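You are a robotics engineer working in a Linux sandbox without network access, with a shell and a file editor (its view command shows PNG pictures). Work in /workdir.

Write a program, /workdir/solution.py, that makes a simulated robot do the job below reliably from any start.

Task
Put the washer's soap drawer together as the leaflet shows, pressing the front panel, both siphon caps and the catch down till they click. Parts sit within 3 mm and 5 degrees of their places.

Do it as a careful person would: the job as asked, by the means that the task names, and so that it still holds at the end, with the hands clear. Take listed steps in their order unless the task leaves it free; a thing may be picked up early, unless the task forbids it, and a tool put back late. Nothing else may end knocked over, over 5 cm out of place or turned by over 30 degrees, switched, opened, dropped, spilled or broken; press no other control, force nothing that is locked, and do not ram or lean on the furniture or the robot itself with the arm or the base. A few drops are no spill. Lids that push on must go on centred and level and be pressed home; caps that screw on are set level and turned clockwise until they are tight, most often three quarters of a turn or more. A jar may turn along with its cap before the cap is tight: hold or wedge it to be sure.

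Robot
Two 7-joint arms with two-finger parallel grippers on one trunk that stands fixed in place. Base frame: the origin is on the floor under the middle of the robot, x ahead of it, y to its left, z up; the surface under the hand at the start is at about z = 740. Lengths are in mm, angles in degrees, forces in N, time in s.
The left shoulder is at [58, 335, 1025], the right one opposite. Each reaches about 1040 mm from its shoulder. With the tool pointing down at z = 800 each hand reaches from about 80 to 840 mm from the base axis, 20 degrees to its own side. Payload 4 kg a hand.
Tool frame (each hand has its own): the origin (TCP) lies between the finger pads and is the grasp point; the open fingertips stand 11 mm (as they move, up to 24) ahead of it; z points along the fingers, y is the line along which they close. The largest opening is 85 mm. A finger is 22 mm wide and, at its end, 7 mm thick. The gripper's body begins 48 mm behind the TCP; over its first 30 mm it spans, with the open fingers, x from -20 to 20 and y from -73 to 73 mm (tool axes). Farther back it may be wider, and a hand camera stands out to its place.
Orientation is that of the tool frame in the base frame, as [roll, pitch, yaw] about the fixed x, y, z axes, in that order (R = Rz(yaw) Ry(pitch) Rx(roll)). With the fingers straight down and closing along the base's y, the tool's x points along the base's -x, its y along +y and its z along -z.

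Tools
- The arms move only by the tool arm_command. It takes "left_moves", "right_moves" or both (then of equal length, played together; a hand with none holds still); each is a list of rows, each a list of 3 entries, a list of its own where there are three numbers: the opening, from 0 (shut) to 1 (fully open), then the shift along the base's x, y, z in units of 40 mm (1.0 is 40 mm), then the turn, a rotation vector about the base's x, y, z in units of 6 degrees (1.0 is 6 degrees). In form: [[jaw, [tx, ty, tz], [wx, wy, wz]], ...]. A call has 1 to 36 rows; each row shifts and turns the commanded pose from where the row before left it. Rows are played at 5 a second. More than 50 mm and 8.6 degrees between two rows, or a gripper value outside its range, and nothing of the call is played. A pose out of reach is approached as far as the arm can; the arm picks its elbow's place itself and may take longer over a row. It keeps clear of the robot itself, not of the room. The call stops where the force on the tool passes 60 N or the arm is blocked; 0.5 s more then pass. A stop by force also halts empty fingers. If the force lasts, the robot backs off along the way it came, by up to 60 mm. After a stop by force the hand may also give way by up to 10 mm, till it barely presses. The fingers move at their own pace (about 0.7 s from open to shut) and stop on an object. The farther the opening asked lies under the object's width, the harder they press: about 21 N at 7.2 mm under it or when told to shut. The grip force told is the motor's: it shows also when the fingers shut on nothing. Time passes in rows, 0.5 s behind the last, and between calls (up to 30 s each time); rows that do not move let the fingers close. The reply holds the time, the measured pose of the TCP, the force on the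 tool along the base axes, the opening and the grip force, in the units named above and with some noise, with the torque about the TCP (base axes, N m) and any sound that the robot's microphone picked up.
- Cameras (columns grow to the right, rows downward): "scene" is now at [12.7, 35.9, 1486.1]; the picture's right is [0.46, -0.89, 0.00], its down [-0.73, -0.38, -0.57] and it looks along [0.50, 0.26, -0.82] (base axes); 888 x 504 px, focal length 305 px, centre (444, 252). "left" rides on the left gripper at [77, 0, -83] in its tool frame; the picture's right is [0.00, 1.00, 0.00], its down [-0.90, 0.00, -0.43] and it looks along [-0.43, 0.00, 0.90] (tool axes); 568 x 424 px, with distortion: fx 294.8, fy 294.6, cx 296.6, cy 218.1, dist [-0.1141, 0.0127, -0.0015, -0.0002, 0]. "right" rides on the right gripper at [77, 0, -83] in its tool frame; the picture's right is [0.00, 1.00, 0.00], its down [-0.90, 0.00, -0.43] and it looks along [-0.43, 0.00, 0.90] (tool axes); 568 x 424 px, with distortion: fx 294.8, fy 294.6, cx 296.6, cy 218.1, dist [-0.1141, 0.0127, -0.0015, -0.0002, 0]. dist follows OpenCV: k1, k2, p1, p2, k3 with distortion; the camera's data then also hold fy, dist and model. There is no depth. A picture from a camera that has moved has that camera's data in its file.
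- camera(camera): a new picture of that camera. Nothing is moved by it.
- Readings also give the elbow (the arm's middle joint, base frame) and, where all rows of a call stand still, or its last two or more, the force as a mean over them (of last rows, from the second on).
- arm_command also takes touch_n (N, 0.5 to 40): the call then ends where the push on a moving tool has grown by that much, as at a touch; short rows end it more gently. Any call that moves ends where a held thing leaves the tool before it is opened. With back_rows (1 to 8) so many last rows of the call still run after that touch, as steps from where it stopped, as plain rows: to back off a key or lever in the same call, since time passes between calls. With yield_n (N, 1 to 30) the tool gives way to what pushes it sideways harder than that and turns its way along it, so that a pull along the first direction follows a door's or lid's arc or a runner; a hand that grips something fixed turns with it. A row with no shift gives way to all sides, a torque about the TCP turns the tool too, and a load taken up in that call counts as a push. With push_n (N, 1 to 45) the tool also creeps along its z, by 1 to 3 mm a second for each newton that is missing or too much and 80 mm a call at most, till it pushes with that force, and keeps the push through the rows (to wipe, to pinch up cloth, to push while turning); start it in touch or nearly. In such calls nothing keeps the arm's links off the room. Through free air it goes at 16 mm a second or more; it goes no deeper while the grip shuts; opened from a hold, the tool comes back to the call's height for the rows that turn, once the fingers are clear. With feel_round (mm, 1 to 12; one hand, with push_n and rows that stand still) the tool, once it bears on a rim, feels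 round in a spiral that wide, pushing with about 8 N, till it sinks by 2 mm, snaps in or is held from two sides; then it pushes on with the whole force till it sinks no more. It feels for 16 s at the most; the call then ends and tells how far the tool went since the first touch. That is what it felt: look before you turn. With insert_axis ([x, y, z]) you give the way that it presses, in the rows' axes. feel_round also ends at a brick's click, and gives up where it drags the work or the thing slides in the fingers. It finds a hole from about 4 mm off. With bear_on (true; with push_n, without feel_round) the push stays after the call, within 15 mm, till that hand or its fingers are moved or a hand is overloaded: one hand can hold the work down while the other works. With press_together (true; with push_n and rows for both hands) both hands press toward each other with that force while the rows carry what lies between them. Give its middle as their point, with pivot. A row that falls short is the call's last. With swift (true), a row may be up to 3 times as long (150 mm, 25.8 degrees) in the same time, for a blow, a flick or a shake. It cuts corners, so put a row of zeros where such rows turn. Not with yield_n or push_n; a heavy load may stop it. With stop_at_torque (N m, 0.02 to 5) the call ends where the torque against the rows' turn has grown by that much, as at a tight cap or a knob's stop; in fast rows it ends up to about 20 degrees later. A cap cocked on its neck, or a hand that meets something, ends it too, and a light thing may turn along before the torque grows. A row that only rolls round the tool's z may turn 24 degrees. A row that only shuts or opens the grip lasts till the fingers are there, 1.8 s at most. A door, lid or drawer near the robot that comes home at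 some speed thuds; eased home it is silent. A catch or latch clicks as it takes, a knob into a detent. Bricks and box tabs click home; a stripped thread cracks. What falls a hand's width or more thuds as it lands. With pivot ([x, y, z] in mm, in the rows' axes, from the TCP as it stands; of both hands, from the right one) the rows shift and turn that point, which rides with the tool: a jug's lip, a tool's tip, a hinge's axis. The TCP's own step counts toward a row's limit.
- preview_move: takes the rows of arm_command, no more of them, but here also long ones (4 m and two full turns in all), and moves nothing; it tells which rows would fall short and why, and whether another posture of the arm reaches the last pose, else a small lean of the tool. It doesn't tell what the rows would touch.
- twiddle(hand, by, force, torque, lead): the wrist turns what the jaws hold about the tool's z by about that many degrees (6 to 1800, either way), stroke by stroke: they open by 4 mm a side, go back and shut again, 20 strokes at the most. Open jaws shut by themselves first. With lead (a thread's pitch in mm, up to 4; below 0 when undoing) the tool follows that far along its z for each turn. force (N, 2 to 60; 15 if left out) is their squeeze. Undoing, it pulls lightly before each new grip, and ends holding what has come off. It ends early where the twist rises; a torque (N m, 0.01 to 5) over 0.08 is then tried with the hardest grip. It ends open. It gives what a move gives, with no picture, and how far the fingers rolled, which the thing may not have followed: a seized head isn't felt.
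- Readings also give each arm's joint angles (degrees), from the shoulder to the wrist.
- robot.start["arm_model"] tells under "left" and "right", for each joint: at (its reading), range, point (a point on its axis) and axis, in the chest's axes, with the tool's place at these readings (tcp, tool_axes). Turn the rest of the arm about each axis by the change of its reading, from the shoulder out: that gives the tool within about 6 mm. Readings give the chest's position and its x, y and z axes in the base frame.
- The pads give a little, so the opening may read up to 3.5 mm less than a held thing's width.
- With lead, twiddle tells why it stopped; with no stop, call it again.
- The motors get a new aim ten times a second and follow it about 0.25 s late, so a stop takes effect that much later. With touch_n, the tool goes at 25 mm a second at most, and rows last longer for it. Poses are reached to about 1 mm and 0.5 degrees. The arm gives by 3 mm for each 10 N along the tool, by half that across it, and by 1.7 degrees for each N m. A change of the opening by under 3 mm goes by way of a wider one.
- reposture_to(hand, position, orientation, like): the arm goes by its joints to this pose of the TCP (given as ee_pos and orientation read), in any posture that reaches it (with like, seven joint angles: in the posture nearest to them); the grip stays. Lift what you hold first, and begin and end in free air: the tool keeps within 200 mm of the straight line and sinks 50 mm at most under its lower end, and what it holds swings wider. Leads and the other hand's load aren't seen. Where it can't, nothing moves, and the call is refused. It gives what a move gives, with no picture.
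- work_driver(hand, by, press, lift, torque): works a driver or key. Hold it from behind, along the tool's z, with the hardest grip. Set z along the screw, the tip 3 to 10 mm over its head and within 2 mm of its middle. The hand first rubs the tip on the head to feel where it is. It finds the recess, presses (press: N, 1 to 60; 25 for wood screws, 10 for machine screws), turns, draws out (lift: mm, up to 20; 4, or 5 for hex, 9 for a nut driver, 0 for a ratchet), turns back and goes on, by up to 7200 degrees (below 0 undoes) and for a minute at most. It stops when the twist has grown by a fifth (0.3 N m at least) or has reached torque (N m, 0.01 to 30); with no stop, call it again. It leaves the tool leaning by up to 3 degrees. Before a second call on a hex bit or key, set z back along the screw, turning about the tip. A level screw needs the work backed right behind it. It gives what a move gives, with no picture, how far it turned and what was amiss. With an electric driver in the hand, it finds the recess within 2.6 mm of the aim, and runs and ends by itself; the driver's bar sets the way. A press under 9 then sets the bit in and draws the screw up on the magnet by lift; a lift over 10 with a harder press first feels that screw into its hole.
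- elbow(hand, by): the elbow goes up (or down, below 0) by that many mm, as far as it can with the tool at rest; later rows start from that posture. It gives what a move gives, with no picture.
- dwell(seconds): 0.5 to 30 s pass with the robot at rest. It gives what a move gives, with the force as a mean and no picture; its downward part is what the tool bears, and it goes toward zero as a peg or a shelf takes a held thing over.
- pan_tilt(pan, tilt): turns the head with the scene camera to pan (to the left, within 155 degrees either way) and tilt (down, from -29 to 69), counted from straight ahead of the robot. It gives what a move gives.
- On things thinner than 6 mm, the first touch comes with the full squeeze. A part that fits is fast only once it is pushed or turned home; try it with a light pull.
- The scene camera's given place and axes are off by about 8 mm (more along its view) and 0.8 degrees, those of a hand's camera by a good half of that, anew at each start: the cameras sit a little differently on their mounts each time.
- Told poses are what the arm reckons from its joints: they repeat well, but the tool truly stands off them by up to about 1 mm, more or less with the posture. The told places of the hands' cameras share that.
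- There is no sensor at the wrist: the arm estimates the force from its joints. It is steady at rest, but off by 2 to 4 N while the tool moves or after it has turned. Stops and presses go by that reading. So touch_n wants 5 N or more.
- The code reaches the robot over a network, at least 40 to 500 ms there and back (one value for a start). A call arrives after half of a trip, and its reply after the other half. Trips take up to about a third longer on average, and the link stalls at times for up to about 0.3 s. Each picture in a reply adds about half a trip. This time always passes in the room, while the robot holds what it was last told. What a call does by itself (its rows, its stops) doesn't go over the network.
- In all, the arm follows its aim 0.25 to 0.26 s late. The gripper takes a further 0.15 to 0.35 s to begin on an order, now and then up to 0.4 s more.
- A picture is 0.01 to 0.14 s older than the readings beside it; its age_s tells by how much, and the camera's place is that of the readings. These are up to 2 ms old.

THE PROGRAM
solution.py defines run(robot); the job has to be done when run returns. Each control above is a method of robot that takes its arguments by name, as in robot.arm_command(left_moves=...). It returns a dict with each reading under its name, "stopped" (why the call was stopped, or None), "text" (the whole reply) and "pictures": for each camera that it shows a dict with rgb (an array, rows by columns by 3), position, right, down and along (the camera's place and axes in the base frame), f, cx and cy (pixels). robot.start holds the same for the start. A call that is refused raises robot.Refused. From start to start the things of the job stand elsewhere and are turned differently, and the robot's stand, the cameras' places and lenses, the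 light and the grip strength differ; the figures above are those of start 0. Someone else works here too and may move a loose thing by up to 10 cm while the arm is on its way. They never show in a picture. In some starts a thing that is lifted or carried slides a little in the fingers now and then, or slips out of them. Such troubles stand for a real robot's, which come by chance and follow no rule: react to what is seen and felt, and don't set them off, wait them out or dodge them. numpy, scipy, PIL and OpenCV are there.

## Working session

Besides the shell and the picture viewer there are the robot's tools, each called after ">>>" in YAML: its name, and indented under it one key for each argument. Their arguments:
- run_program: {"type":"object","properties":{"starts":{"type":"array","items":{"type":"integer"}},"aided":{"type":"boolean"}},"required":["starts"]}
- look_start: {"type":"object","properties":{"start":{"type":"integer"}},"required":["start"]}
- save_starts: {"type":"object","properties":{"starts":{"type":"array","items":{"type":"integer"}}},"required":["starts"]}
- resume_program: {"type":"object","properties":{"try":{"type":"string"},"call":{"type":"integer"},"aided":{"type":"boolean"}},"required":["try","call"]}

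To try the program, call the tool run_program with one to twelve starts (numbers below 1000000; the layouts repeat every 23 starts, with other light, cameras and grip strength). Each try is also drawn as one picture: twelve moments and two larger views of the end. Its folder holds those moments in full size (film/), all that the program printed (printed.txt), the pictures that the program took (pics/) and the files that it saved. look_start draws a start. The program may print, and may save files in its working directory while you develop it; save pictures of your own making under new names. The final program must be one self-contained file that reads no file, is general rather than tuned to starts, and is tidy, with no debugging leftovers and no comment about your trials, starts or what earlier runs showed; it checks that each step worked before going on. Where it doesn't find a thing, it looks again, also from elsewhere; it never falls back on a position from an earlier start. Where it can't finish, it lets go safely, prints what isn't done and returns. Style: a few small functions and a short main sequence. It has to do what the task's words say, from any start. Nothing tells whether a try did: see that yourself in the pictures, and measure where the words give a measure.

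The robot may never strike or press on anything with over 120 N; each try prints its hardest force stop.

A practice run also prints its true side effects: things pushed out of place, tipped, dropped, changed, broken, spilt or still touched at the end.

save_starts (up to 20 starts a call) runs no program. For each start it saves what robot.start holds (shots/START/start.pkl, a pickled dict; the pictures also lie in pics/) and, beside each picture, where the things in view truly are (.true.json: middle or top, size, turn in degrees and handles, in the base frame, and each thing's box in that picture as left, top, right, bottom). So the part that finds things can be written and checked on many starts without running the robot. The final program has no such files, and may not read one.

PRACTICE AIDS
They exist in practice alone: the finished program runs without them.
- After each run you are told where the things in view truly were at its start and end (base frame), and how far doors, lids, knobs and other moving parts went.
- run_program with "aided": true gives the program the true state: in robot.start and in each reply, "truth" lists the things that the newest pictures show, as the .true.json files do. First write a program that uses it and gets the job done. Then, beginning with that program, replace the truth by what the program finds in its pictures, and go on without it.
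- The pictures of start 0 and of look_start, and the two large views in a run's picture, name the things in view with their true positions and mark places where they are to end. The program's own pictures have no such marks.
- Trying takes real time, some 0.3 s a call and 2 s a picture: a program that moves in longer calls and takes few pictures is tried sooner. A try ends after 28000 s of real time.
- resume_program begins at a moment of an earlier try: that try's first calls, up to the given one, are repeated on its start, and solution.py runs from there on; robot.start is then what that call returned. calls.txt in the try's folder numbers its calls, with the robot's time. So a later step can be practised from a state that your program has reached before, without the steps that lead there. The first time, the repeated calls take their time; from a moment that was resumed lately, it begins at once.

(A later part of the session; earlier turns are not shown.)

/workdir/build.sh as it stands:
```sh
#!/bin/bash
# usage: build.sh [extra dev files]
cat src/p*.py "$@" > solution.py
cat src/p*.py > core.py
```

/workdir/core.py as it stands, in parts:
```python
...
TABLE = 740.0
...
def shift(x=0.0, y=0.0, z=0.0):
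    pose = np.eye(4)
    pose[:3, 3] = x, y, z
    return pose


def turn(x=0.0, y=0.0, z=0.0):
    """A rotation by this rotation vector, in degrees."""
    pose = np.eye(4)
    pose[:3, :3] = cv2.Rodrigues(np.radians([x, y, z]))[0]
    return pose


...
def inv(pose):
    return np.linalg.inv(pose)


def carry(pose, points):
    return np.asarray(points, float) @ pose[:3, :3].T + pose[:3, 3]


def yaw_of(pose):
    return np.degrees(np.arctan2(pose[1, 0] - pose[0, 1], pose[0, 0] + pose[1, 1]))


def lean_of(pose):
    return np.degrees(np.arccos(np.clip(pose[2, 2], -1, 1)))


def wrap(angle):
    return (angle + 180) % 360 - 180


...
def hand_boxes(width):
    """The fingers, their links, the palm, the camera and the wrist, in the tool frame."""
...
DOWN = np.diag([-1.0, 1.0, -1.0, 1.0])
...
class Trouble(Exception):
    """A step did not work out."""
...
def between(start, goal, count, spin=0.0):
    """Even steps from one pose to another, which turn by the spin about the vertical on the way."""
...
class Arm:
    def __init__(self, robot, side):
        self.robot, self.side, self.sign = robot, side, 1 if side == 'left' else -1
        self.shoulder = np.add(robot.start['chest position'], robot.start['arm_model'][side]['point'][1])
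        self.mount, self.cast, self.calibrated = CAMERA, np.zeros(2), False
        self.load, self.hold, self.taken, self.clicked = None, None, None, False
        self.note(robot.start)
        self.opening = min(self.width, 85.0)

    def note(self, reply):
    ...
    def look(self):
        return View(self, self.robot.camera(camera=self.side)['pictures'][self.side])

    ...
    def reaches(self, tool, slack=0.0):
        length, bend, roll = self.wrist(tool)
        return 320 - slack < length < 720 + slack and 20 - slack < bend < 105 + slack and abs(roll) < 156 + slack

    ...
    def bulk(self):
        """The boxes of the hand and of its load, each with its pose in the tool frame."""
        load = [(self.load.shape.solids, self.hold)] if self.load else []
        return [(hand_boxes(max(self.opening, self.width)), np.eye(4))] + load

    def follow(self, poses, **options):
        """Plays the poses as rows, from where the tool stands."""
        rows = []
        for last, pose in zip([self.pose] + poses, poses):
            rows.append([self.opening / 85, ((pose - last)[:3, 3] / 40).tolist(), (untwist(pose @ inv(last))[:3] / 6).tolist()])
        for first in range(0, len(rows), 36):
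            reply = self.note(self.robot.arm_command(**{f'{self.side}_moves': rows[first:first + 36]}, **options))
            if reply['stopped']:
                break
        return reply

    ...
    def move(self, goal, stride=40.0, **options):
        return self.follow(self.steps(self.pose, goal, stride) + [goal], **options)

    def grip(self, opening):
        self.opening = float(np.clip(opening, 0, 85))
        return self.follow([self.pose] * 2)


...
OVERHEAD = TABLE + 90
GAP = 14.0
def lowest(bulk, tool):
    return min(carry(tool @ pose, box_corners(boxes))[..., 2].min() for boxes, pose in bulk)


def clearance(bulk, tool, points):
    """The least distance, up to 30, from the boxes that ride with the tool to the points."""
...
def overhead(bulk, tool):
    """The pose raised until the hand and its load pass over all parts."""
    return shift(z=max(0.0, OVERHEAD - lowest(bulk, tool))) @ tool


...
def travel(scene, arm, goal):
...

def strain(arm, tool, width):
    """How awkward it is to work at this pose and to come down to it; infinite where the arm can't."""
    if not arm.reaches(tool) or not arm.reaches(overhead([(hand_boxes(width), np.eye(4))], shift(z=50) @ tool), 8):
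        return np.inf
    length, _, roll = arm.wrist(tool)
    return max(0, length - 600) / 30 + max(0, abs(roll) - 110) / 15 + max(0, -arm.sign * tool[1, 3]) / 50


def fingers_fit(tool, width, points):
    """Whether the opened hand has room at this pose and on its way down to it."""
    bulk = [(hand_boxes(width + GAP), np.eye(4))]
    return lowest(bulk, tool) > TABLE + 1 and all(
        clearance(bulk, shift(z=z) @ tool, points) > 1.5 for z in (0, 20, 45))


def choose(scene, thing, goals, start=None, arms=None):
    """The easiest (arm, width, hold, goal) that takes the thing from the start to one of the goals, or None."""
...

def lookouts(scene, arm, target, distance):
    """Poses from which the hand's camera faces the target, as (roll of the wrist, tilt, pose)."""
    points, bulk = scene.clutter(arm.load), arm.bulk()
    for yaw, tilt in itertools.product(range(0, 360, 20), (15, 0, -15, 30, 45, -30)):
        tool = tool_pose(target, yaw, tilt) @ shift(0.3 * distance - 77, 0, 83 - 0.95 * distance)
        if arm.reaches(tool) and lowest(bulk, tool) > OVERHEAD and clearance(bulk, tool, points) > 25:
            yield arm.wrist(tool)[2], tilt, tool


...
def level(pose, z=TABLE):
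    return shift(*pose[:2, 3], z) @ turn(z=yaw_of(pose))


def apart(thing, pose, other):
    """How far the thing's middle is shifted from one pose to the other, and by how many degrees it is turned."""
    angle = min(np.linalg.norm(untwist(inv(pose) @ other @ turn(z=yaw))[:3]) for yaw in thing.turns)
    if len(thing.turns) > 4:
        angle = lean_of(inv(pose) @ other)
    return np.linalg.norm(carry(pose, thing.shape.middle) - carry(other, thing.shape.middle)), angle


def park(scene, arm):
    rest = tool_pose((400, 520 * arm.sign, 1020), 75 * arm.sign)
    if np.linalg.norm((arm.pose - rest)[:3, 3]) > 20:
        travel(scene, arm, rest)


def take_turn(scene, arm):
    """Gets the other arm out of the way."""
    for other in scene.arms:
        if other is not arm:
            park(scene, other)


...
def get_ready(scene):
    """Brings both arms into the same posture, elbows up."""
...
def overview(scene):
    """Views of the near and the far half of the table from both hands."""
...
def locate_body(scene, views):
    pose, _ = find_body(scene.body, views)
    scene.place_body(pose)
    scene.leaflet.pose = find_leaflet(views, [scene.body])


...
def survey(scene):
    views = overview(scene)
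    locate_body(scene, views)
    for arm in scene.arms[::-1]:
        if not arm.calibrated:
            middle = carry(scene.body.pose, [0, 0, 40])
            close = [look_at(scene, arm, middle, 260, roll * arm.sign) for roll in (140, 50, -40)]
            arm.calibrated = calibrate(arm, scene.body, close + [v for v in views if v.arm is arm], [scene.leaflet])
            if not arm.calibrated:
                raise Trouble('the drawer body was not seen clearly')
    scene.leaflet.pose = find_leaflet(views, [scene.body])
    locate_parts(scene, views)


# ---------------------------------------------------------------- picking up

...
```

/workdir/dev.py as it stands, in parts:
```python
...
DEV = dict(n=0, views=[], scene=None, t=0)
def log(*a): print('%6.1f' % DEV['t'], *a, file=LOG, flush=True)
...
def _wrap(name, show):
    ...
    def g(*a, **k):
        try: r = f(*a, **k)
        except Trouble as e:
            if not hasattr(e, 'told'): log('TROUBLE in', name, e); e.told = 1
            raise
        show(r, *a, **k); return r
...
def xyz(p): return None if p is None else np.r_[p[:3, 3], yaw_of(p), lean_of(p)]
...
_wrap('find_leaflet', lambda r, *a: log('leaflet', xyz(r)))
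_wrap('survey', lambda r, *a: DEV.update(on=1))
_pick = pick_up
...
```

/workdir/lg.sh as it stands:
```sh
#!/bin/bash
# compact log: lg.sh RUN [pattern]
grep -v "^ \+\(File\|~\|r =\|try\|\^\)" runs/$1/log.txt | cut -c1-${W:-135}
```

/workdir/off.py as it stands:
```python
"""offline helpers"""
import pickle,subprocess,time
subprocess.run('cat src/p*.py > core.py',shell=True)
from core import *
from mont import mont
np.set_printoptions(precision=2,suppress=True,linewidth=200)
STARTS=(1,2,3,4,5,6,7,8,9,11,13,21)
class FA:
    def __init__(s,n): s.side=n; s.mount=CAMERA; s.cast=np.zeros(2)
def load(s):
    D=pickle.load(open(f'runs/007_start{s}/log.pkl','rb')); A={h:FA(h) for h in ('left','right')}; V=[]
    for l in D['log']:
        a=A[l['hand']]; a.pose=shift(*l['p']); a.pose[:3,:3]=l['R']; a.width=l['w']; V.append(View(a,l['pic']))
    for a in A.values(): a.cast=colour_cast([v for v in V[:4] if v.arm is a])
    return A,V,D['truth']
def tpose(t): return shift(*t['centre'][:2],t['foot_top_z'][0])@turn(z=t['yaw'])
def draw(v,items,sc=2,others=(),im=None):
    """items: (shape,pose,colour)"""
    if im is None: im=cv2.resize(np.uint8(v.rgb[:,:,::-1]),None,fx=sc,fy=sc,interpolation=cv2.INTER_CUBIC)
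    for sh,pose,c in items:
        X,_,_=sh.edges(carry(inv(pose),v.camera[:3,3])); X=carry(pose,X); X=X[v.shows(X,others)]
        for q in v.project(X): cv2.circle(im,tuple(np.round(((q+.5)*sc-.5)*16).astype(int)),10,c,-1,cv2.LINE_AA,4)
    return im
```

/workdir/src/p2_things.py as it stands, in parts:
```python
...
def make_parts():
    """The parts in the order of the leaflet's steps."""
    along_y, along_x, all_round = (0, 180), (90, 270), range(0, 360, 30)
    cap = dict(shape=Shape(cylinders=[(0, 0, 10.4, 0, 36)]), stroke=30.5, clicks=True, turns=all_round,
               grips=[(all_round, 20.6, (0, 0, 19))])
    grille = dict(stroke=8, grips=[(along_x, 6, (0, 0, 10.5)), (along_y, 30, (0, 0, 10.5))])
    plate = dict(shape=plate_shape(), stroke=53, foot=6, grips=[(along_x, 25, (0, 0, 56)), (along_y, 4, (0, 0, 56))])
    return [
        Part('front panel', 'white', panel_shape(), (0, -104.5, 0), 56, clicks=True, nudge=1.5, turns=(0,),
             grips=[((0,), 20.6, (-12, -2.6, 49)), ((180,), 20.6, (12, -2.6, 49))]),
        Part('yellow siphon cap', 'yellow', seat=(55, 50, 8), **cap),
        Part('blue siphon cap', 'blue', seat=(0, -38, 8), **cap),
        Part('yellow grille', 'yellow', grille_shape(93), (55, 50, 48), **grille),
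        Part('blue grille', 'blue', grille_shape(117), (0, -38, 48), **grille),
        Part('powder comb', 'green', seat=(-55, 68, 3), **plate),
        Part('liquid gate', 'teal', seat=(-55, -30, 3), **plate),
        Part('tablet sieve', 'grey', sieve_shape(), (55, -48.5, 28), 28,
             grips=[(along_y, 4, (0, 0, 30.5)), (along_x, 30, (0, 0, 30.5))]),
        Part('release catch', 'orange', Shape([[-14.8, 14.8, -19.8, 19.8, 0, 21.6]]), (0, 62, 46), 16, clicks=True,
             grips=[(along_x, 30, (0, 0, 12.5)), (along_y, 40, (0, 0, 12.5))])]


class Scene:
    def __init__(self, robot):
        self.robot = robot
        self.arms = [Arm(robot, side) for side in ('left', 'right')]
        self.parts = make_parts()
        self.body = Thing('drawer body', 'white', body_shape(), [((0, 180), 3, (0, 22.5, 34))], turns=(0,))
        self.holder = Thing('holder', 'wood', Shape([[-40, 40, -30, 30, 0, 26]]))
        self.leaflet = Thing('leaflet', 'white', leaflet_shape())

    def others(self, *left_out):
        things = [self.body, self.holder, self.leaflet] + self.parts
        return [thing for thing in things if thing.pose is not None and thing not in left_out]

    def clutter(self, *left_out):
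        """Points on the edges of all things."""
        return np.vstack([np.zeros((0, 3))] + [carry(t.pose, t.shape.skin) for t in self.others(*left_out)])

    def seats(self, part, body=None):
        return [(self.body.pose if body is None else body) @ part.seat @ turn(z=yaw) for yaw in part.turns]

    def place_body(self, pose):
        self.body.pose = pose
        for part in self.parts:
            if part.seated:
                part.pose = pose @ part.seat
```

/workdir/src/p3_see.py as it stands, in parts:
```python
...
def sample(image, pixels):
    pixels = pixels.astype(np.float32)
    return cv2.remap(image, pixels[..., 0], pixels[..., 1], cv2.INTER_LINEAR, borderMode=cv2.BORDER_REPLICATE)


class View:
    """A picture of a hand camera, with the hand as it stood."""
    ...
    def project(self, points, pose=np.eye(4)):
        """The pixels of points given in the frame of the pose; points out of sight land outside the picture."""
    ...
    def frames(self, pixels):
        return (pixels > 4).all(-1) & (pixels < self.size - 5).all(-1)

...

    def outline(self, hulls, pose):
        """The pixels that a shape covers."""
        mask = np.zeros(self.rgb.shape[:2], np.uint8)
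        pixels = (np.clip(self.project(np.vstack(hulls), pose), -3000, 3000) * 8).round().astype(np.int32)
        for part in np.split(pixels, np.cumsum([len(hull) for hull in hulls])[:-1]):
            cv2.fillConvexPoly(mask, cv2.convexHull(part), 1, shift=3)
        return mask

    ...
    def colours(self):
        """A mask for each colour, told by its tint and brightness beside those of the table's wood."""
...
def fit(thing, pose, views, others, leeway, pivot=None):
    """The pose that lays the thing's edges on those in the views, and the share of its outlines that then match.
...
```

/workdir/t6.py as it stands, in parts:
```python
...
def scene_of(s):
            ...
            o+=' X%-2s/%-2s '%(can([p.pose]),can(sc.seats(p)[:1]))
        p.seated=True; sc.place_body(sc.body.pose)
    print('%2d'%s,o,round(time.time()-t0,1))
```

```bash
cd /workdir; python3 - <<'E'
s=open('src/p6_steps.py').read()
i=s.index('# ---------------------------------------------------------------- picking up')
s=s[:i]+'''# ---------------------------------------------------------------- picking up and setting down

def measure_hold(arm, view):
    """Finds how the part sits in the fingers; it is taken to sit as before unless it has clearly slid."""
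    part, pads = arm.load, view.tool @ shift(z=15)
    pose, match = fit(part, view.tool @ arm.taken, [view], [], [0.5, 1.0, 0.6, 1.2, 1.0, 0.5], pads)
    slid, better = fit(part, pose, [view], [], [0.5, 12, 0.6, 6, 1.0, 8], pads)
    if better > match + 0.1 and max(apart(part, pose, slid)) > 2:
        pose, match, arm.taken = slid, better, inv(view.tool) @ slid
    arm.hold, part.pose = inv(view.tool) @ pose, pose
    return match


def confirm(scene, thing, view, play):
    """Measures a thing where it was last seen."""
    lean = 1.5 if thing.foot else 0.05
    pose, match = fit(thing, thing.pose, [view], scene.others(thing), [lean, lean, play, play, play, 0.2])
    if match < 0.5:
        raise Trouble(f'the {thing.name} is not where it was')
    scene.place(thing, pose)


def take(scene, thing, arm, width, hold):
    take_turn(scene, arm)
    arm.opening = width + GAP
    travel(scene, arm, overhead(arm.bulk(), shift(z=35) @ thing.pose @ inv(hold)))
    confirm(scene, thing, arm.look(), 5)
    tool = thing.pose @ inv(hold)
    arm.move(shift(z=25) @ tool)
    if arm.move(tool, 4, touch_n=10)['stopped']:
        raise Trouble(f'the fingers met something at the {thing.name}')
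    confirm(scene, thing, arm.look(), 2)
    arm.grip(0)
    if abs(arm.width - width) > 2:
        raise Trouble(f'the fingers missed the {thing.name}')
    arm.load, arm.span = thing, arm.width
    arm.hold = arm.taken = inv(arm.pose) @ thing.pose


def pick_up(scene, part, arm, width, hold):
    take(scene, part, arm, width, hold)
    arm.move(shift(z=35) @ arm.pose, 10)
    if measure_hold(arm, arm.look()) < 0.4:
        arm.move(shift(z=-36) @ arm.pose, 3, touch_n=8)
        let_go(arm)
        raise Trouble(f'the {part.name} is not seen in the fingers')


def let_go(arm):
    """Eases any push, opens the fingers and lifts them away."""
    if arm.force[2] > 4:
        arm.move(shift(z=0.3 * arm.force[2]) @ arm.pose)
    arm.load = None
    arm.grip(arm.width + GAP)
    arm.move(shift(z=50) @ arm.pose, 10)


def set_down(scene, arm, goal):
    travel(scene, arm, overhead(arm.bulk(), goal @ inv(arm.hold)))
    measure_hold(arm, arm.look())
    arm.move(shift(z=12) @ goal @ inv(arm.hold), 15)
    arm.move(shift(z=-4) @ goal @ inv(arm.hold), 1.5, touch_n=7)
    part = arm.load
    let_go(arm)
    part.pose = goal


# ---------------------------------------------------------------- what is out of reach

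def has_room(scene, thing, pose, margin):
    riders = [part for part in scene.parts if part.seated and thing is scene.body]
    return clearance([(thing.shape.solids, np.eye(4))], pose, scene.clutter(thing, *riders)) > margin


def free_spots(scene, part):
    """Poses on bare table, from its middle outward."""
    places = sorted(itertools.product(range(440, 720, 40), range(-350, 351, 50)), key=lambda p: np.hypot(p[0] - 500, p[1]))
    for (x, y), yaw in itertools.product(places, range(0, 360 // len(part.turns), 30)):
        pose = shift(x, y, TABLE) @ turn(z=yaw)
        ground = carry(pose, part.shape.skin * [1.2, 1.2, 0])
        if has_room(scene, part, pose, 25) and any(view.bare(ground) for view in scene.views):
            yield pose


def relay(scene, part):
    """Sets the part down where it can be taken in a way that suits its seat."""
    for spot in free_spots(scene, part):
        plan = choose(scene, part, scene.seats(part), spot) and choose(scene, part, [spot @ turn(z=z) for z in part.turns])
        if plan:
            arm, width, hold, goal = plan
            pick_up(scene, part, arm, width, hold)
            return set_down(scene, arm, goal)
    raise Trouble(f'no hand reaches the {part.name}')


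def seat_in_reach(scene, part):
    seat = scene.body.pose @ part.seat
    return choose(scene, part, [seat], seat) is not None


def draw_body_near(scene):
    """Slides the body by as little as it takes to bring all seats within reach."""
    body, start = scene.body, scene.body.pose
    moves = itertools.product((0, -15, -30, -42), (0, -20, 20, -40, 40), (0, -12, 12, -24, 24))
    for x, y, yaw in sorted(moves, key=lambda move: np.linalg.norm(move)):
        goal = shift(x, y) @ level(start) @ turn(z=yaw)
        if np.hypot(x, y) < 45 and all(has_room(scene, body, pose, 3) for pose in between(start, goal, 3)):
            scene.place(body, goal)
            suits = all(seat_in_reach(scene, part) for part in scene.parts if not part.seated)
            scene.place(body, start)
            plan = suits and choose(scene, body, [goal])
            if plan:
                arm, width, hold, _ = plan
                take(scene, body, arm, width, hold)
                arm.move(goal @ inv(arm.hold), 4)
                let_go(arm)
                return scene.place(body, goal)
    raise Trouble('the drawer body cannot be brought within reach')


def fetch(scene, part):
    """Takes the part into a hand that can also bring it to its seat."""
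    if part.pose is None:
        raise Trouble(f'the {part.name} is not found')
    if not seat_in_reach(scene, part):
        draw_body_near(scene)
    if not choose(scene, part, scene.seats(part)):
        relay(scene, part)
    plan = choose(scene, part, scene.seats(part))
    if not plan:
        raise Trouble(f'no hand reaches the {part.name}')
    pick_up(scene, part, *plan[:3])
    return plan[0]


# ---------------------------------------------------------------- putting in

def line_up(scene, arm, seat):
    """Measures the part and the body in one picture; gives the tool's pose with the part in its seat."""
    body, view = scene.body, arm.look()
    measure_hold(arm, view)
    pose, match = fit(body, level(body.pose), [view], scene.others(body), [0.15, 0.15, 1.5, 3, 3, 1])
    if match < 0.5:
        raise Trouble('the drawer body is not where it was')
    scene.place(body, pose)
    return pose @ seat @ inv(arm.hold)


def lower(scene, arm, seat):
    """Lowers the part until it touches; gives how far over its seat it then is."""
    part = arm.load
    for height in (8, 5, 3):
        arm.move(shift(z=part.stroke + height) @ line_up(scene, arm, seat), 8)
    home = line_up(scene, arm, seat)
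    note('above', arm, home)
    if not arm.move(shift(z=part.stroke - 5) @ home, 1, touch_n=7)['stopped']:
        arm.move(home @ arm.hold @ shift(0, part.nudge, -4) @ inv(arm.hold), 1.5, touch_n=8)
    note('down', arm, home)
    DEV['home'] = home
    return (arm.pose - home)[2, 3]


def press(arm):
    """Presses harder and harder until the part clicks."""
    for force in (16, 28, 40):
        if not arm.clicked:
            arm.move(shift(z=-4 - force / 2.5) @ arm.pose, 1, touch_n=force)
            note('press %d' % force, arm, DEV['home'])
    return arm.clicked


def insert(scene, arm):
    """Puts the part into its seat; where it catches on the way, it is lifted and tried a little aside."""
    part = arm.load
    goal = easiest_seat(scene, arm)
    seat = inv(scene.body.pose) @ goal
    travel(scene, arm, overhead(arm.bulk(), goal @ inv(arm.hold)))
    for aside in ((0, 0), (0, 0), (0, 0.8), (0, -0.8), (0.8, 0), (-0.8, 0)):
        arm.clicked = False
        height = lower(scene, arm, seat @ shift(*aside))
        if height < 8 and press(arm) if part.clicks else height < 4:
            let_go(arm)
            part.seated = True
            view = arm.look()
            scene.place(scene.body, fit(scene.body, scene.body.pose, [view], scene.others(scene.body), [0.15, 0.15, 1.5, 3, 3, 1])[0])
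            pose, match = fit(part, part.pose, [view], scene.others(part), [3, 3, 2, 2, 2, 6])
            return
        arm.move(shift(z=part.stroke + 8 - height) @ arm.pose, 5)
    raise Trouble(f'the {part.name} does not go in')


def draw_back(scene):
    for arm in scene.arms:
        if not arm.load and arm.opening == 0:
            arm.grip(arm.width + GAP)
        if lowest(arm.bulk(), arm.pose) < OVERHEAD - 5:
            arm.move(overhead(arm.bulk(), arm.pose), 8)


def assemble(scene, part):
    for _ in range(5):
        try:
            return insert(scene, next((arm for arm in scene.arms if arm.load is part), None) or fetch(scene, part))
        except Trouble as trouble:
            print(f'Looking again: {trouble}')
            draw_back(scene)
            survey(scene)
    raise Trouble(f'the {part.name} could not be put in')


def run(robot):
    scene = Scene(robot)
    get_ready(scene)
    survey(scene)
    for part in scene.parts:
        assemble(scene, part)
    for arm in scene.arms:
        park(scene, arm)
'''
s=s.replace("scene.place_body(pose)","scene.place(scene.body, pose)").replace("    views = overview(scene)\n","    views = scene.views = overview(scene)\n")
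open('src/p6_steps.py','w').write(s)
def sub(f,a,b,n=1):
    s=open(f).read(); assert s.count(a)>=1,(f,a); open(f,'w').write(s.replace(a,b))
f='src/p2_things.py'
sub(f,'''    def place_body(self, pose):
        self.body.pose = pose
        for part in self.parts:
            if part.seated:
                part.pose = pose @ part.seat
''','''    def place(self, thing, pose):
        """Notes a thing's pose; the seated parts go with the body."""
        thing.pose = pose
        for part in self.parts:
            if part.seated:
                part.pose = self.body.pose @ part.seat
''')
sub(f,'''    def seats(self, part, body=None):
        return [(self.body.pose if body is None else body) @ part.seat @ turn(z=yaw) for yaw in part.turns]''','''    def seats(self, part):
        return [self.body.pose @ part.seat @ turn(z=yaw) for yaw in part.turns]''')
sub(f,"self.robot = robot\n","self.robot, self.views = robot, []\n")
sub(f,"(-12, -2.6, 49)","(-9, -2.6, 49)");sub(f,"(12, -2.6, 49)","(9, -2.6, 49)")
sub(f,"(0, -104.5, 0)","(0, -104.5, 0.8)"); sub(f,"(along_x, 25, (0, 0, 56))","(along_x, 26, (0, 0, 56))")
f='src/p3_see.py'
sub(f,'''    def outline(self, hulls, pose):''','''    def bare(self, points):
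        """Whether only the table's wood shows at these points."""
        pixels = self.project(points)
        return self.frames(pixels).all() and sample(np.float32(self.colours['wood']), pixels[None]).mean() > 0.9

    def outline(self, hulls, pose):''')
f='src/p4_arms.py'
sub(f,"""        self.load, self.hold, self.taken, self.clicked = None, None, None, False
""","""        self.load, self.span, self.hold, self.taken, self.clicked = None, 0.0, None, None, False
""")
sub(f,"""            if reply['stopped']:
                break
""","""            if self.load and (self.width < self.span - 2.5 or 'left the tool' in (reply['stopped'] or '')):
                part, self.load = self.load, None
                raise Trouble(f'the {part.name} slipped out of the fingers')
            if reply['stopped']:
                break
""")
f='src/p5_plan.py'
sub(f,'''def lookouts(''','''def easiest_seat(scene, arm):
    """Of the seat's turns, the one that suits the arm best with the part as it sits in the fingers."""
    part, points = arm.load, scene.clutter(arm.load)
    for cost, seat in sorted(((strain(arm, seat @ inv(arm.hold), arm.width), seat) for seat in scene.seats(part)), key=lambda s: s[0]):
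        if cost < np.inf and fingers_fit(seat @ inv(arm.hold), arm.width - 4, points, 0):
            return seat
    raise Trouble(f'the {part.name} cannot be put in as it is held')


def lookouts(''')
sub(f,"def fingers_fit(tool, width, points):","def fingers_fit(tool, width, points, margin=1.5):")
sub(f,"points) > 1.5 for z","points) > margin for z")
sub(f,'''def strain(arm, tool, width):
    """How awkward it is to work at this pose and to come down to it; infinite where the arm can't."""
    if not arm.reaches(tool) or not arm.reaches(overhead([(hand_boxes(width), np.eye(4))], shift(z=50) @ tool), 8):
''','''def strain(arm, tool, width, slack=0.0):
    """How awkward it is to work at this pose and to come down to it; infinite where the arm can't."""
    above = overhead([(hand_boxes(width), np.eye(4))], shift(z=50) @ tool)
    if not arm.reaches(tool, slack) or not arm.reaches(above, slack + 8):
''')
sub(f,"strain(arm, seat @ inv(arm.hold), arm.width)","strain(arm, seat @ inv(arm.hold), arm.width, 6)")
sub('t6.py','sc.place_body(sc.body.pose)','sc.place(sc.body,sc.body.pose)')
sub('dev.py',"_wrap('survey',","for _f_ in ('assemble','fetch','insert'): _wrap(_f_, lambda *a: None)\n_wrap('set_down', lambda r, s, a, g: log('SET DOWN', xyz(g)))\n_wrap('draw_body_near', lambda r, s: log('BODY SLID', xyz(s.body.pose)))\n_wrap('survey',")
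E
./build.sh dev.py; python3 -c "import solution"
cat > t8.py <<'E'
from t6 import *
import core
core.View.bare=lambda *a:True
class V: bare=lambda s,g:g[:,0].min()>380
def fake_pick(scene,part,arm,width,hold): print('   pick',part.name,arm.side,width,round(lean_of(part.pose@inv(hold)@DOWN)),end=''); arm.hold=hold
def fake_set(scene,arm,goal): print(' -> spot',goal[:2,3],round(yaw_of(goal)),end=''); P.pose=goal
core.pick_up=fake_pick; core.set_down=fake_set; core.take=fake_pick; core.let_go=lambda a:None; Arm.move=lambda *a,**k:None
for s in map(int,sys.argv[1:]):
    sc=scene_of(s); sc.views=[V()]; b=sc.body.pose; print(s,'body',b[:2,3],round(yaw_of(b)))
    for P in sc.parts:
        t0=time.time()
        if not choose(sc,P,sc.seats(P)):
            try: fetch(sc,P)
            except Trouble as e: print('  !!',e)
            print('  | body',(sc.body.pose-b)[:2,3],round(wrap(yaw_of(sc.body.pose)-yaw_of(b))),round(time.time()-t0,1))
        P.seated=True; sc.place(sc.body,sc.body.pose)
E
python3 t8.py 2 8 15 18 19 21
```

```text
2 body [667. 112.] -12
   pick yellow siphon cap right 20.6 0 -> spot [480.  50.] 0   pick yellow siphon cap left 20.6 0  | body [0. 0.] 0 2.0
8 body [707. 103.] 92
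  !! the drawer body cannot be brought within reach
  | body [0. 0.] 0 20.7
15 body [649.   0.] 89
   pick front panel left 20.6 8 -> spot [480. 200.] 120   pick front panel right 20.6 32  | body [0. 0.] 0 0.6
18 body [690. 100.] 84
  !! the drawer body cannot be brought within reach
  | body [0. 0.] 0 21.0
19 body [693. 129.] 171
   pick front panel left 20.6 0 -> spot [520. -50.] -150   pick front panel left 20.6 0  | body [0. 0.] 0 0.1
21 body [664. -86.] 25
   pick front panel left 20.6 0 -> spot [520. 100.] 120   pick front panel right 20.6 0  | body [0. 0.] 0 0.2
```

```bash
cd /workdir; python3 - <<'E'
def sub(f,a,b,n=1):
    s=open(f).read(); assert s.count(a)>=1,(f,a); open(f,'w').write(s.replace(a,b))
f='src/p6_steps.py'
s=open(f).read(); i=s.index("def draw_body_near"); j=s.index("def fetch")
open(f,'w').write(s[:i]+'''def draw_body_near(scene):
    """Slides the body by as little as it takes to bring all seats within reach."""
    body, start = scene.body, scene.body.pose
    moves = itertools.product(range(0, -141, -20), range(-80, 81, 20), range(-75, 76, 25))
    for x, y, yaw in sorted(moves, key=np.linalg.norm):
        goal = shift(x, y) @ level(start) @ turn(z=yaw)
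        scene.place(body, goal)
        suits = all(seat_in_reach(scene, part) for part in scene.parts if not part.seated)
        scene.place(body, start)
        if suits and all(has_room(scene, body, pose, 4) for pose in between(goal, start, 8)[:-1] + [goal]):
            plan = choose(scene, body, [goal])
            if plan:
                take(scene, body, *plan[:3])
                plan[0].move(goal @ inv(plan[0].hold), 4)
                let_go(plan[0])
                return scene.place(body, goal)
    raise Trouble('the drawer body cannot be brought within reach')


'''+s[j:])
E
python3 t8.py 8 18; ./build.sh dev.py
```

```text
8 body [707. 103.] 92
  !! the drawer body cannot be brought within reach
  | body [0. 0.] 0 230.9
18 body [690. 100.] 84
  !! the drawer body cannot be brought within reach
  | body [0. 0.] 0 236.7
```

>>> run_program:
  starts: [14,3,8]

```text
start 14: the program ran to its end; ended at 554 s after 285 calls; force stops 0; side effects: none; picture: runs/014_start14/film.png
truly, at the start (base frame, mm): soap drawer body middle [587.0, -27.0, 771.0], turned -178.0 degrees; blue grille middle [406.0, -1.0, 753.0], turned 58.0 degrees; yellow grille middle [551.0, -227.0, 753.0], turned -49.0 degrees; tablet sieve middle [517.0, -400.0, 762.0], turned 170.0 degrees; liquid gate middle [652.0, -317.0, 781.0], turned -116.0 degrees; powder comb middle [687.0, -335.0, 781.0], turned -116.0 degrees; blue siphon cap middle [597.0, 108.0, 758.0], turned -26.0 degrees; yellow siphon cap middle [643.0, -236.0, 758.0], turned 106.0 degrees; release catch middle [442.0, 115.0, 751.0], turned -107.0 degrees; drawer front panel middle [570.0, 258.0, 773.0], turned -161.0 degrees; small pine holder middle [670.0, -326.0, 753.0], turned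 -26.0 degrees
truly, at the end (base frame, mm): soap drawer body middle [586.0, -30.0, 771.0], turned -178.0 degrees; blue grille middle [585.0, 8.0, 801.0], turned 2.0 degrees; yellow grille middle [534.0, -82.0, 801.0], turned 2.0 degrees; tablet sieve middle [517.0, -400.0, 762.0], turned 170.0 degrees; liquid gate middle [641.0, 2.0, 779.0], turned 2.0 degrees; powder comb middle [644.0, -93.0, 779.0], turned 2.0 degrees; blue siphon cap middle [585.0, 8.0, 766.0], turned 75.0 degrees; release catch middle [442.0, 115.0, 751.0], turned -107.0 degrees; drawer front panel middle [583.0, 75.0, 774.0], turned -178.0 degrees; small pine holder middle [669.0, -326.0, 753.0], turned -26.0 degrees; leaflet middle [852.0, -72.0, 873.0], turned -86.0 degrees
Looking again: the yellow siphon cap is not where it was
Looking again: the yellow grille is not where it was
Looking again: the tablet sieve is not where it was
Looking again: the tablet sieve is not where it was
Looking again: the tablet sieve is not where it was
Looking again: the tablet sieve is not where it was
Looking again: the tablet sieve is not where it was
, line 1152, in run
    try: _run(robot)
         ~~~~^^^^^^^
  File "solution.py", line 1092, in run
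    assemble(scene, part)
    ~~~~~~~~^^^^^^^^^^^^^
  File "solution.py", line 1131, in g
    try: r = f(*a, **k)
             ~^^^^^^^^^
  File "solution.py", line 1084, in assemble
    raise Trouble(f'the {part.name} could not be put in')
<run_path>.Trouble: the tablet sieve could not be put in

start 3: the program ran to its end; ended at 487 s after 251 calls; force stops 0; side effects: none; picture: runs/014_start3/film.png
truly, at the start (base frame, mm): soap drawer body middle [627.0, 33.0, 771.0], turned 96.0 degrees; blue grille middle [517.0, 193.0, 753.0], turned -83.0 degrees; yellow grille middle [445.0, -37.0, 753.0], turned 68.0 degrees; tablet sieve middle [524.0, -289.0, 762.0], turned -106.0 degrees; liquid gate middle [627.0, -221.0, 781.0], turned -102.0 degrees; powder comb middle [667.0, -229.0, 781.0], turned -102.0 degrees; blue siphon cap middle [719.0, 246.0, 758.0], turned -70.0 degrees; yellow siphon cap middle [582.0, -115.0, 758.0], turned 155.0 degrees; release catch middle [404.0, 280.0, 751.0], turned -103.0 degrees; drawer front panel middle [542.0, 368.0, 773.0], turned 27.0 degrees; small pine holder middle [647.0, -225.0, 753.0], turned -12.0 degrees
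truly, at the end (base frame, mm): soap drawer body middle [628.0, 32.0, 771.0], turned 96.0 degrees; blue grille middle [517.0, 193.0, 753.0], turned -83.0 degrees; yellow grille middle [573.0, 81.0, 801.0], turned 96.0 degrees; tablet sieve middle [524.0, -289.0, 762.0], turned -106.0 degrees; liquid gate middle [627.0, -221.0, 781.0], turned -102.0 degrees; powder comb middle [667.0, -229.0, 781.0], turned -102.0 degrees; blue siphon cap middle [666.0, 36.0, 766.0], turned -44.0 degrees; yellow siphon cap middle [572.0, 81.0, 766.0], turned -84.0 degrees; release catch middle [404.0, 280.0, 751.0], turned -103.0 degrees; drawer front panel middle [732.0, 43.0, 774.0], turned 96.0 degrees; small pine holder middle [647.0, -225.0, 753.0], turned -12.0 degrees; leaflet middle [875.0, 102.0, 873.0], turned -87.0 degrees
Looking again: the yellow siphon cap is not where it was
Looking again: the blue siphon cap slipped out of the fingers
Looking again: the yellow grille is not where it was
Looking again: the yellow grille is not where it was
Looking again: the blue grille is not where it was
Looking again: the blue grille is not where it was
Looking again: the blue grille is not where it was
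Looking again: the blue grille is not where it was
Looking again: the blue grille is not where it was
", line 1152, in run
    try: _run(robot)
         ~~~~^^^^^^^
  File "solution.py", line 1092, in run
    assemble(scene, part)
    ~~~~~~~~^^^^^^^^^^^^^
  File "solution.py", line 1131, in g
    try: r = f(*a, **k)
             ~^^^^^^^^^
  File "solution.py", line 1084, in assemble
    raise Trouble(f'the {part.name} could not be put in')
<run_path>.Trouble: the blue grille could not be put in

start 8: the program ran to its end; ended at 294 s after 65 calls; force stops 0; side effects: none; picture: runs/014_start8/film.png
truly, at the start (base frame, mm): soap drawer body middle [707.0, 103.0, 771.0], turned 92.0 degrees; blue grille middle [509.0, 136.0, 753.0], turned 20.0 degrees; yellow grille middle [494.0, -94.0, 753.0], turned -110.0 degrees; tablet sieve middle [798.0, -184.0, 762.0], turned 141.0 degrees; liquid gate middle [618.0, -79.0, 781.0], turned -96.0 degrees; powder comb middle [657.0, -83.0, 781.0], turned -96.0 degrees; blue siphon cap middle [741.0, 250.0, 758.0], turned 29.0 degrees; yellow siphon cap middle [793.0, -35.0, 758.0], turned -79.0 degrees; release catch middle [532.0, 276.0, 751.0], turned -80.0 degrees; drawer front panel middle [554.0, 388.0, 773.0], turned 153.0 degrees; small pine holder middle [638.0, -81.0, 753.0], turned -6.0 degrees
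truly, at the end (base frame, mm): soap drawer body middle [707.0, 103.0, 771.0], turned 92.0 degrees; blue grille middle [509.0, 136.0, 753.0], turned 20.0 degrees; yellow grille middle [494.0, -94.0, 753.0], turned -110.0 degrees; tablet sieve middle [798.0, -184.0, 762.0], turned 141.0 degrees; liquid gate middle [618.0, -79.0, 781.0], turned -96.0 degrees; powder comb middle [657.0, -83.0, 781.0], turned -96.0 degrees; blue siphon cap middle [741.0, 250.0, 758.0], turned 29.0 degrees; yellow siphon cap middle [793.0, -35.0, 758.0], turned -79.0 degrees; release catch middle [532.0, 276.0, 751.0], turned -80.0 degrees; drawer front panel middle [554.0, 388.0, 773.0], turned 153.0 degrees; small pine holder middle [638.0, -81.0, 753.0], turned -6.0 degrees; leaflet middle [967.0, 119.0, 873.0], turned -78.0 degrees
Looking again: the drawer body cannot be brought within reach
Looking again: the drawer body cannot be brought within reach
Looking again: the drawer body cannot be brought within reach
Looking again: the drawer body cannot be brought within reach
Looking again: the drawer body cannot be brought within reach
", line 1152, in run
    try: _run(robot)
         ~~~~^^^^^^^
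  File "solution.py", line 1092, in run
    assemble(scene, part)
    ~~~~~~~~^^^^^^^^^^^^^
  File "solution.py", line 1131, in g
    try: r = f(*a, **k)
             ~^^^^^^^^^
  File "solution.py", line 1084, in assemble
    raise Trouble(f'the {part.name} could not be put in')
<run_path>.Trouble: the front panel could not be put in
```

```bash
cd /workdir; ./lg.sh 014_start14 | sed -n '/PICK yellow g/,/Traceback/p' | grep -v "fit drawer\|find \|leaflet\|v \[[0-9]*, " | awk '!/fit/ || ($0 !~ /comb|gate|blue gr/) ' | head -70
```

```text
 212.3 PICK yellow grille right 6 tilt 0 [ 551.3 -227.9  740.1  -49.     0. ]
 220.8    fit yellow grille v [40] [ 0.  -0.  -0.4 -1.3  0.5 -0. ] 0.68
 224.7    fit yellow grille v [41] [ 0.  -0.   1.3  0.9 -0.4  0.1] 0.48
 224.7 TROUBLE in fetch the yellow grille is not where it was
 240.9 PICK yellow grille right 6 tilt 0 [ 551.4 -227.9  740.1  -48.8    0. ]
 254.6    fit yellow grille v [46] [-0.   0.  -0.3 -0.8  0.6  0.2] 0.66
 258.4    fit yellow grille v [47] [ 0.  -0.  -0.2 -0.   0.4 -0.1] 0.55
 261.9    fit yellow grille v [48] [-0.2 -0.2  0.   0.4  0.5 -0.9] 0.64
 261.9    fit yellow grille v [48] [-0.2 -1.3 -0.3  0.5  0.1 -0.9] 0.69
 261.9   held 6.1 [-0.1  0.  -0.1 -0.3  0.6  0.9]
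 265.1    fit yellow grille v [49] [-0.1  0.3  0.1  0.5  0.4 -0.5] 0.72
 265.1    fit yellow grille v [49] [-0.1 -0.2 -0.   0.1  0.  -0.2] 0.73
 267.1    fit yellow grille v [50] [-0.1  0.1  0.1  0.5  0.5 -0.1] 0.72
 267.1    fit yellow grille v [50] [-0. -0. -0.  0. -0. -0.] 0.72
 268.6    fit yellow grille v [51] [-0.2  0.1  0.1  0.5  0.4 -0.3] 0.73
 268.6    fit yellow grille v [51] [-0.1  0.1  0.  -0.  -0.  -0.1] 0.74
 270.1    fit yellow grille v [52] [-0.1  0.1  0.1  0.5  0.5 -0.2] 0.71
 270.1    fit yellow grille v [52] [-0.1  0.  -0.   0.  -0.  -0. ] 0.71
 270.1    above [ -0.4   0.3  -0.2  -0.8  -0.2 -11.4] F [-0.1  2.6 -2.6] w 6.1
 275.1    down [ 0.2  0.1  0.1  0.6  0.3 -0.1] F [-1.  -1.8  5.8] w 6.1
 279.9    fit yellow grille v [53] [ 0.6  1.2 -0.2  0.2  0.3  0.4] 0.76
 279.9 PICK blue grille left 6 tilt 0 [ 405.6   -1.9  740.2 -121.8    0. ]
 295.9   held 6.1 [ 0.2 -0.2 -0.1  0.4 -0.1  1.3]
 304.5    above [  0.   -0.3  -0.2   0.6  -0.5 -10.9] F [1.6 0.3 0.2] w 6.1
 309.2    down [ 0.3 -0.1  0.2  0.2  0.2 -0.8] F [-1.8  0.6  6.7] w 6.1
 314.0 PICK powder comb right 26 tilt 0 [ 687.3 -335.9  746.    64.6    0. ]
 330.6   held 26.0 [-2.8  0.   0.3 -0.  -0.2  5.4]
 340.4    above [  0.1   0.1   0.4   1.3  -0.2 -55.6] F [ 2.   1.6 -0.4] w 26.0
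 350.8    > right stopped in row 34 (right hand): TOUCH | 
 350.8    down [ 0.  -0.3 -0.2  0.8 -0.3 -1.6] F [0.2 3.8 2.8] w 26.0
 354.1 PICK liquid gate right 26 tilt 0 [ 651.2 -318.   746.  -116.5    0. ]
 366.0   held 26.0 [-1.1 -0.3  0.2  0.2 -1.7 -0.2]
 375.7    above [  0.2   0.1  -0.3   1.1   0.1 -55.6] F [ 0.7  2.  -0.9] w 26.0
 386.6    > right stopped in row 36 (right hand): TOUCH | 
 386.6    down [ 0.2 -0.4 -0.1 -0.1  0.4 -1. ] F [-1.1  1.6 -0.7] w 26.0
 389.9 PICK tablet sieve right 4 tilt 0 [ 517.4 -400.1  740.   169.8    0. ]
 394.1    fit tablet sieve v [78] [ 0.   0.   0.1  0.   0.5 -0.5] 0.86
 397.8    fit tablet sieve v [79] [ 0.   0.  -0.1 -0.1 -0.1 -0.4] 0.43
 397.8 TROUBLE in fetch the tablet sieve is not where it was
 414.9 PICK tablet sieve right 4 tilt 0 [ 517.5 -400.   740.   169.9    0. ]
 427.9    fit tablet sieve v [84] [-0.   0.  -0.1 -0.   0.4 -0.6] 0.90
 431.5    fit tablet sieve v [85] [ 0.   0.  -0.2 -0.1 -0.  -0.5] 0.44
 431.5 TROUBLE in fetch the tablet sieve is not where it was
 448.6 PICK tablet sieve right 4 tilt 0 [ 517.6 -399.7  740.   -10.2    0. ]
 462.4    fit tablet sieve v [90] [-0.   0.   0.2 -0.3  0.1 -0.5] 0.81
 466.1    fit tablet sieve v [91] [-0.   0.  -0.  -0.2 -0.1 -0.5] 0.44
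 466.1 TROUBLE in fetch the tablet sieve is not where it was
 483.1 PICK tablet sieve right 4 tilt 0 [ 517.3 -399.9  740.   169.8    0. ]
 496.6    fit tablet sieve v [96] [-0.   0.   0.   0.1  0.1 -0.6] 0.88
 500.3    fit tablet sieve v [97] [-0.   0.   0.  -0.1 -0.  -0.5] 0.40
 500.3 TROUBLE in fetch the tablet sieve is not where it was
 517.4 PICK tablet sieve right 4 tilt 0 [ 516.9 -399.9  740.   -10.1    0. ]
 532.5    fit tablet sieve v [102] [-0.   0.  -0.1  0.7  0.3 -0.5] 0.78
 536.1    fit tablet sieve v [103] [-0.   0.  -0.  -0.1 -0.3 -0.5] 0.47
 536.1 TROUBLE in fetch the tablet sieve is not where it was
 553.2 TROUBLE in assemble the tablet sieve could not be put in
 553.2 Traceback (most recent call last):
```

```bash
cd /workdir; ./lg.sh 014_start3 | sed -n '/PICK blue s/,/Traceback/p' | grep -v "fit drawer\|leaflet\|v \[[0-9]*, " | grep -v "find [^b]" | head -75
```

```text
 170.8 PICK blue siphon cap left 20.6 tilt 0 [718.1 246.8 740.    6.1   0. ]
 180.5    fit blue siphon cap v [32] [-0.  -0.  -0.   0.2 -0.2 -0. ] 1.00
 183.8    fit blue siphon cap v [33] [-0.  -0.   0.   0.2  0.1 -0.1] 0.98
 187.0 TROUBLE in fetch the blue siphon cap slipped out of the fingers
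 200.8 find body [627.1  31.3 739.8  96.1   0.1] 0.84
 200.8 find blue grille [516.8 193.  740.2 -83.1   0. ] 0.93
 200.8 find blue siphon cap [718.7 246.6 740.   21.2   0. ] 0.92
 200.8 PICK blue siphon cap left 20.6 tilt 0 [718.7 246.6 740.   21.2   0. ]
 213.2    fit blue siphon cap v [38] [-0.  -0.  -0.  -0.   0.1  0. ] 0.97
 216.5    fit blue siphon cap v [39] [ 0.   0.   0.  -0.1 -0.  -0.1] 0.89
 219.7    fit blue siphon cap v [40] [ 0.  -0.1 -0.   0.  -0.1  0.1] 0.97
 219.7    fit blue siphon cap v [40] [-0.   0.2 -0.  -0.2 -0.   0.2] 0.97
 219.7   held 20.8 [ 0.3 -0.1 -0.  -0.7 -0.4 -0.4]
 222.6    fit blue siphon cap v [41] [ 0.1 -0.3  0.   0.1 -0.1  0.1] 0.92
 222.6    fit blue siphon cap v [41] [ 0.1  0.3  0.  -0.3 -0.   0.4] 0.92
 224.8    fit blue siphon cap v [42] [ 0.2 -0.2  0.   0.  -0.1  0. ] 0.70
 224.8    fit blue siphon cap v [42] [ 0.1 -0.6  0.   0.5  0.  -0.5] 0.72
 226.0    fit blue siphon cap v [43] [ 0.1 -0.3  0.  -0.   0.   0.1] 0.66
 226.0    fit blue siphon cap v [43] [ 0.1 -0.7  0.   0.5  0.  -0.6] 0.66
 227.2    fit blue siphon cap v [44] [ 0.  -0.1 -0.   0.1 -0.2  0. ] 0.66
 227.2    fit blue siphon cap v [44] [ 0.  -0.3  0.   0.2 -0.  -0.2] 0.66
 227.2    above [ -0.2   0.3   0.3   0.5  -0.8 -32.5] F [2.9 0.1 0.6] w 20.8
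 234.7    > left stopped in row 21 (left hand): TOUCH | 
 234.7    down [ 0.1 -0.  -0.2  0.4  0.5 -0.9] F [0.8 0.7 0.2] w 20.8
 237.3    > left stopped in row 11 (left hand): TOUCH | heard: snap
 237.3    press 16 [ 0.1 -0.  -0.2  0.6  0.2  0.4] F [1.1 0.2 2. ] w 20.8
 240.4    fit blue siphon cap v [45] [-0.6 -0.9 -0.  -0.   0.5 -1.3] 0.61
 240.4 PICK yellow grille left 6 tilt 0 [444.5 -37.2 740.   68.4   0. ]
 243.6    fit yellow grille v [46] [-0.  -0.   0.1  0.6  0.5  0. ] 0.75
 247.0    fit yellow grille v [47] [-0.  -0.  -0.1 -0.1 -0.1 -0.1] 0.43
 247.0 TROUBLE in fetch the yellow grille is not where it was
 262.4 find body [628.   31.4 739.9  96.    0.1] 0.80
 262.4 find blue grille [516.2 193.6 740.2 -83.2   0. ] 0.93
 262.4 PICK yellow grille left 6 tilt 0 [445.1 -36.9 740.   68.6   0. ]
 275.7    fit yellow grille v [52] [-0.  -0.   0.1 -0.1  0.2  0. ] 0.69
 279.2    fit yellow grille v [53] [-0.  -0.  -0.2 -0.1  0.2 -0.1] 0.50
 279.2 TROUBLE in fetch the yellow grille is not where it was
 294.7 find body [628.   31.8 739.9  96.    0.1] 0.80
 294.7 find blue grille [516.4 193.6 740.2 -83.    0. ] 0.94
 294.7 PICK yellow grille left 6 tilt 0 [444.8 -36.7 740.1  68.4   0. ]
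 308.9    fit yellow grille v [58] [-0.  -0.  -0.  -0.2 -0.2  0.1] 0.72
 312.4    fit yellow grille v [59] [-0.  -0.   0.   0.2 -0.3  0.1] 0.53
 315.6    fit yellow grille v [60] [ 0.1  0.6  0.1  0.2  0.9 -1.2] 0.67
 315.6    fit yellow grille v [60] [ 0.2 -0.8  0.1  0.3 -0.  -0.7] 0.68
 315.6   held 6.0 [-0.7  0.1  0.  -0.3 -1.   0.5]
 318.1    fit yellow grille v [61] [ 0.   0.9  0.1  0.2  0.7 -1. ] 0.64
 318.1    fit yellow grille v [61] [-0.1 -0.2 -0.   0.1  0.  -0.4] 0.68
 319.9    fit yellow grille v [62] [-0.2  0.4 -0.   0.2  0.7 -0.7] 0.69
 319.9    fit yellow grille v [62] [-0.1  0.1 -0.   0.  -0.  -0.1] 0.69
 321.1    fit yellow grille v [63] [ 0.1  0.6  0.1  0.1  0.7 -0.5] 0.68
 321.1    fit yellow grille v [63] [-0.2  0.  -0.   0.  -0.1 -0.1] 0.67
 322.3    fit yellow grille v [64] [-0.   0.5  0.1  0.1  0.7 -0.5] 0.68
 322.3    fit yellow grille v [64] [-0.   0.  -0.   0.   0.  -0.1] 0.68
 322.3    above [ -0.2  -0.2  -0.    0.8  -0.8 -11.3] F [-0.1 -1.2 -1.1] w 6.0
 327.2    > left stopped in row 7 (left hand): TOUCH | 
 327.2    down [-0.   0.4 -0.   0.2  0.3 -1.1] F [-1.3  0.6  0.6] w 6.0
 330.3    fit yellow grille v [65] [ 0.8 -0.3 -0.2  0.2 -0.1  0.2] 0.81
 330.3 PICK blue grille left 6 tilt 0 [516.4 193.6 740.2 -83.    0. ]
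 332.5    fit blue grille v [66] [-0.  -0.   0.  -0.7 -0.4 -0. ] 0.81
 336.0    fit blue grille v [67] [ 0.  -0.   0.   0.2 -0.1  0.2] 0.40
 336.0 TROUBLE in fetch the blue grille is not where it was
 352.2 find body [627.8  31.1 739.9  96.2   0.2] 0.80
 352.2 find blue grille [516.4 193.3 740.1  96.9   0. ] 0.94
 352.2 PICK blue grille left 6 tilt 0 [516.4 193.3 740.1  96.9   0. ]
 365.9    fit blue grille v [72] [ 0.  -0.  -0.2 -0.6 -0.2  0. ] 0.75
 369.4    fit blue grille v [73] [ 0.  -0.   0.   0.1 -0.1  0.2] 0.41
 369.4 TROUBLE in fetch the blue grille is not where it was
 385.6 find body [628.   31.  740.1  96.2   0.2] 0.80
 385.6 find blue grille [516.3 193.2 740.2  97.    0. ] 0.94
 385.6 PICK blue grille left 6 tilt 0 [516.3 193.2 740.2  97.    0. ]
 399.2    fit blue grille v [78] [ 0.  -0.  -0.  -0.1  0.   0. ] 0.76
 402.4    fit blue grille v [79] [ 0.  -0.  -0.  -0.1 -0.2  0.1] 0.46
 402.4 TROUBLE in fetch the blue grille is not where it was
 418.7 find body [627.5  31.3 740.2  96.2   0.1] 0.81
 418.7 find blue grille [516.  193.  740.2 -83.2   0. ] 0.91
```

```bash
cd /workdir; python3 vw.py 014_start14 1.5 2 - 41 79 && cp v/a.png v/b.png && python3 vw.py 014_start3 1.5 2 - 67 62 && python3 -c "
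import cv2,numpy as np
cv2.imwrite('v/a.png',np.vstack([cv2.imread('v/b.png'),cv2.imread('v/a.png')]))"
```

```text
(no output)
```

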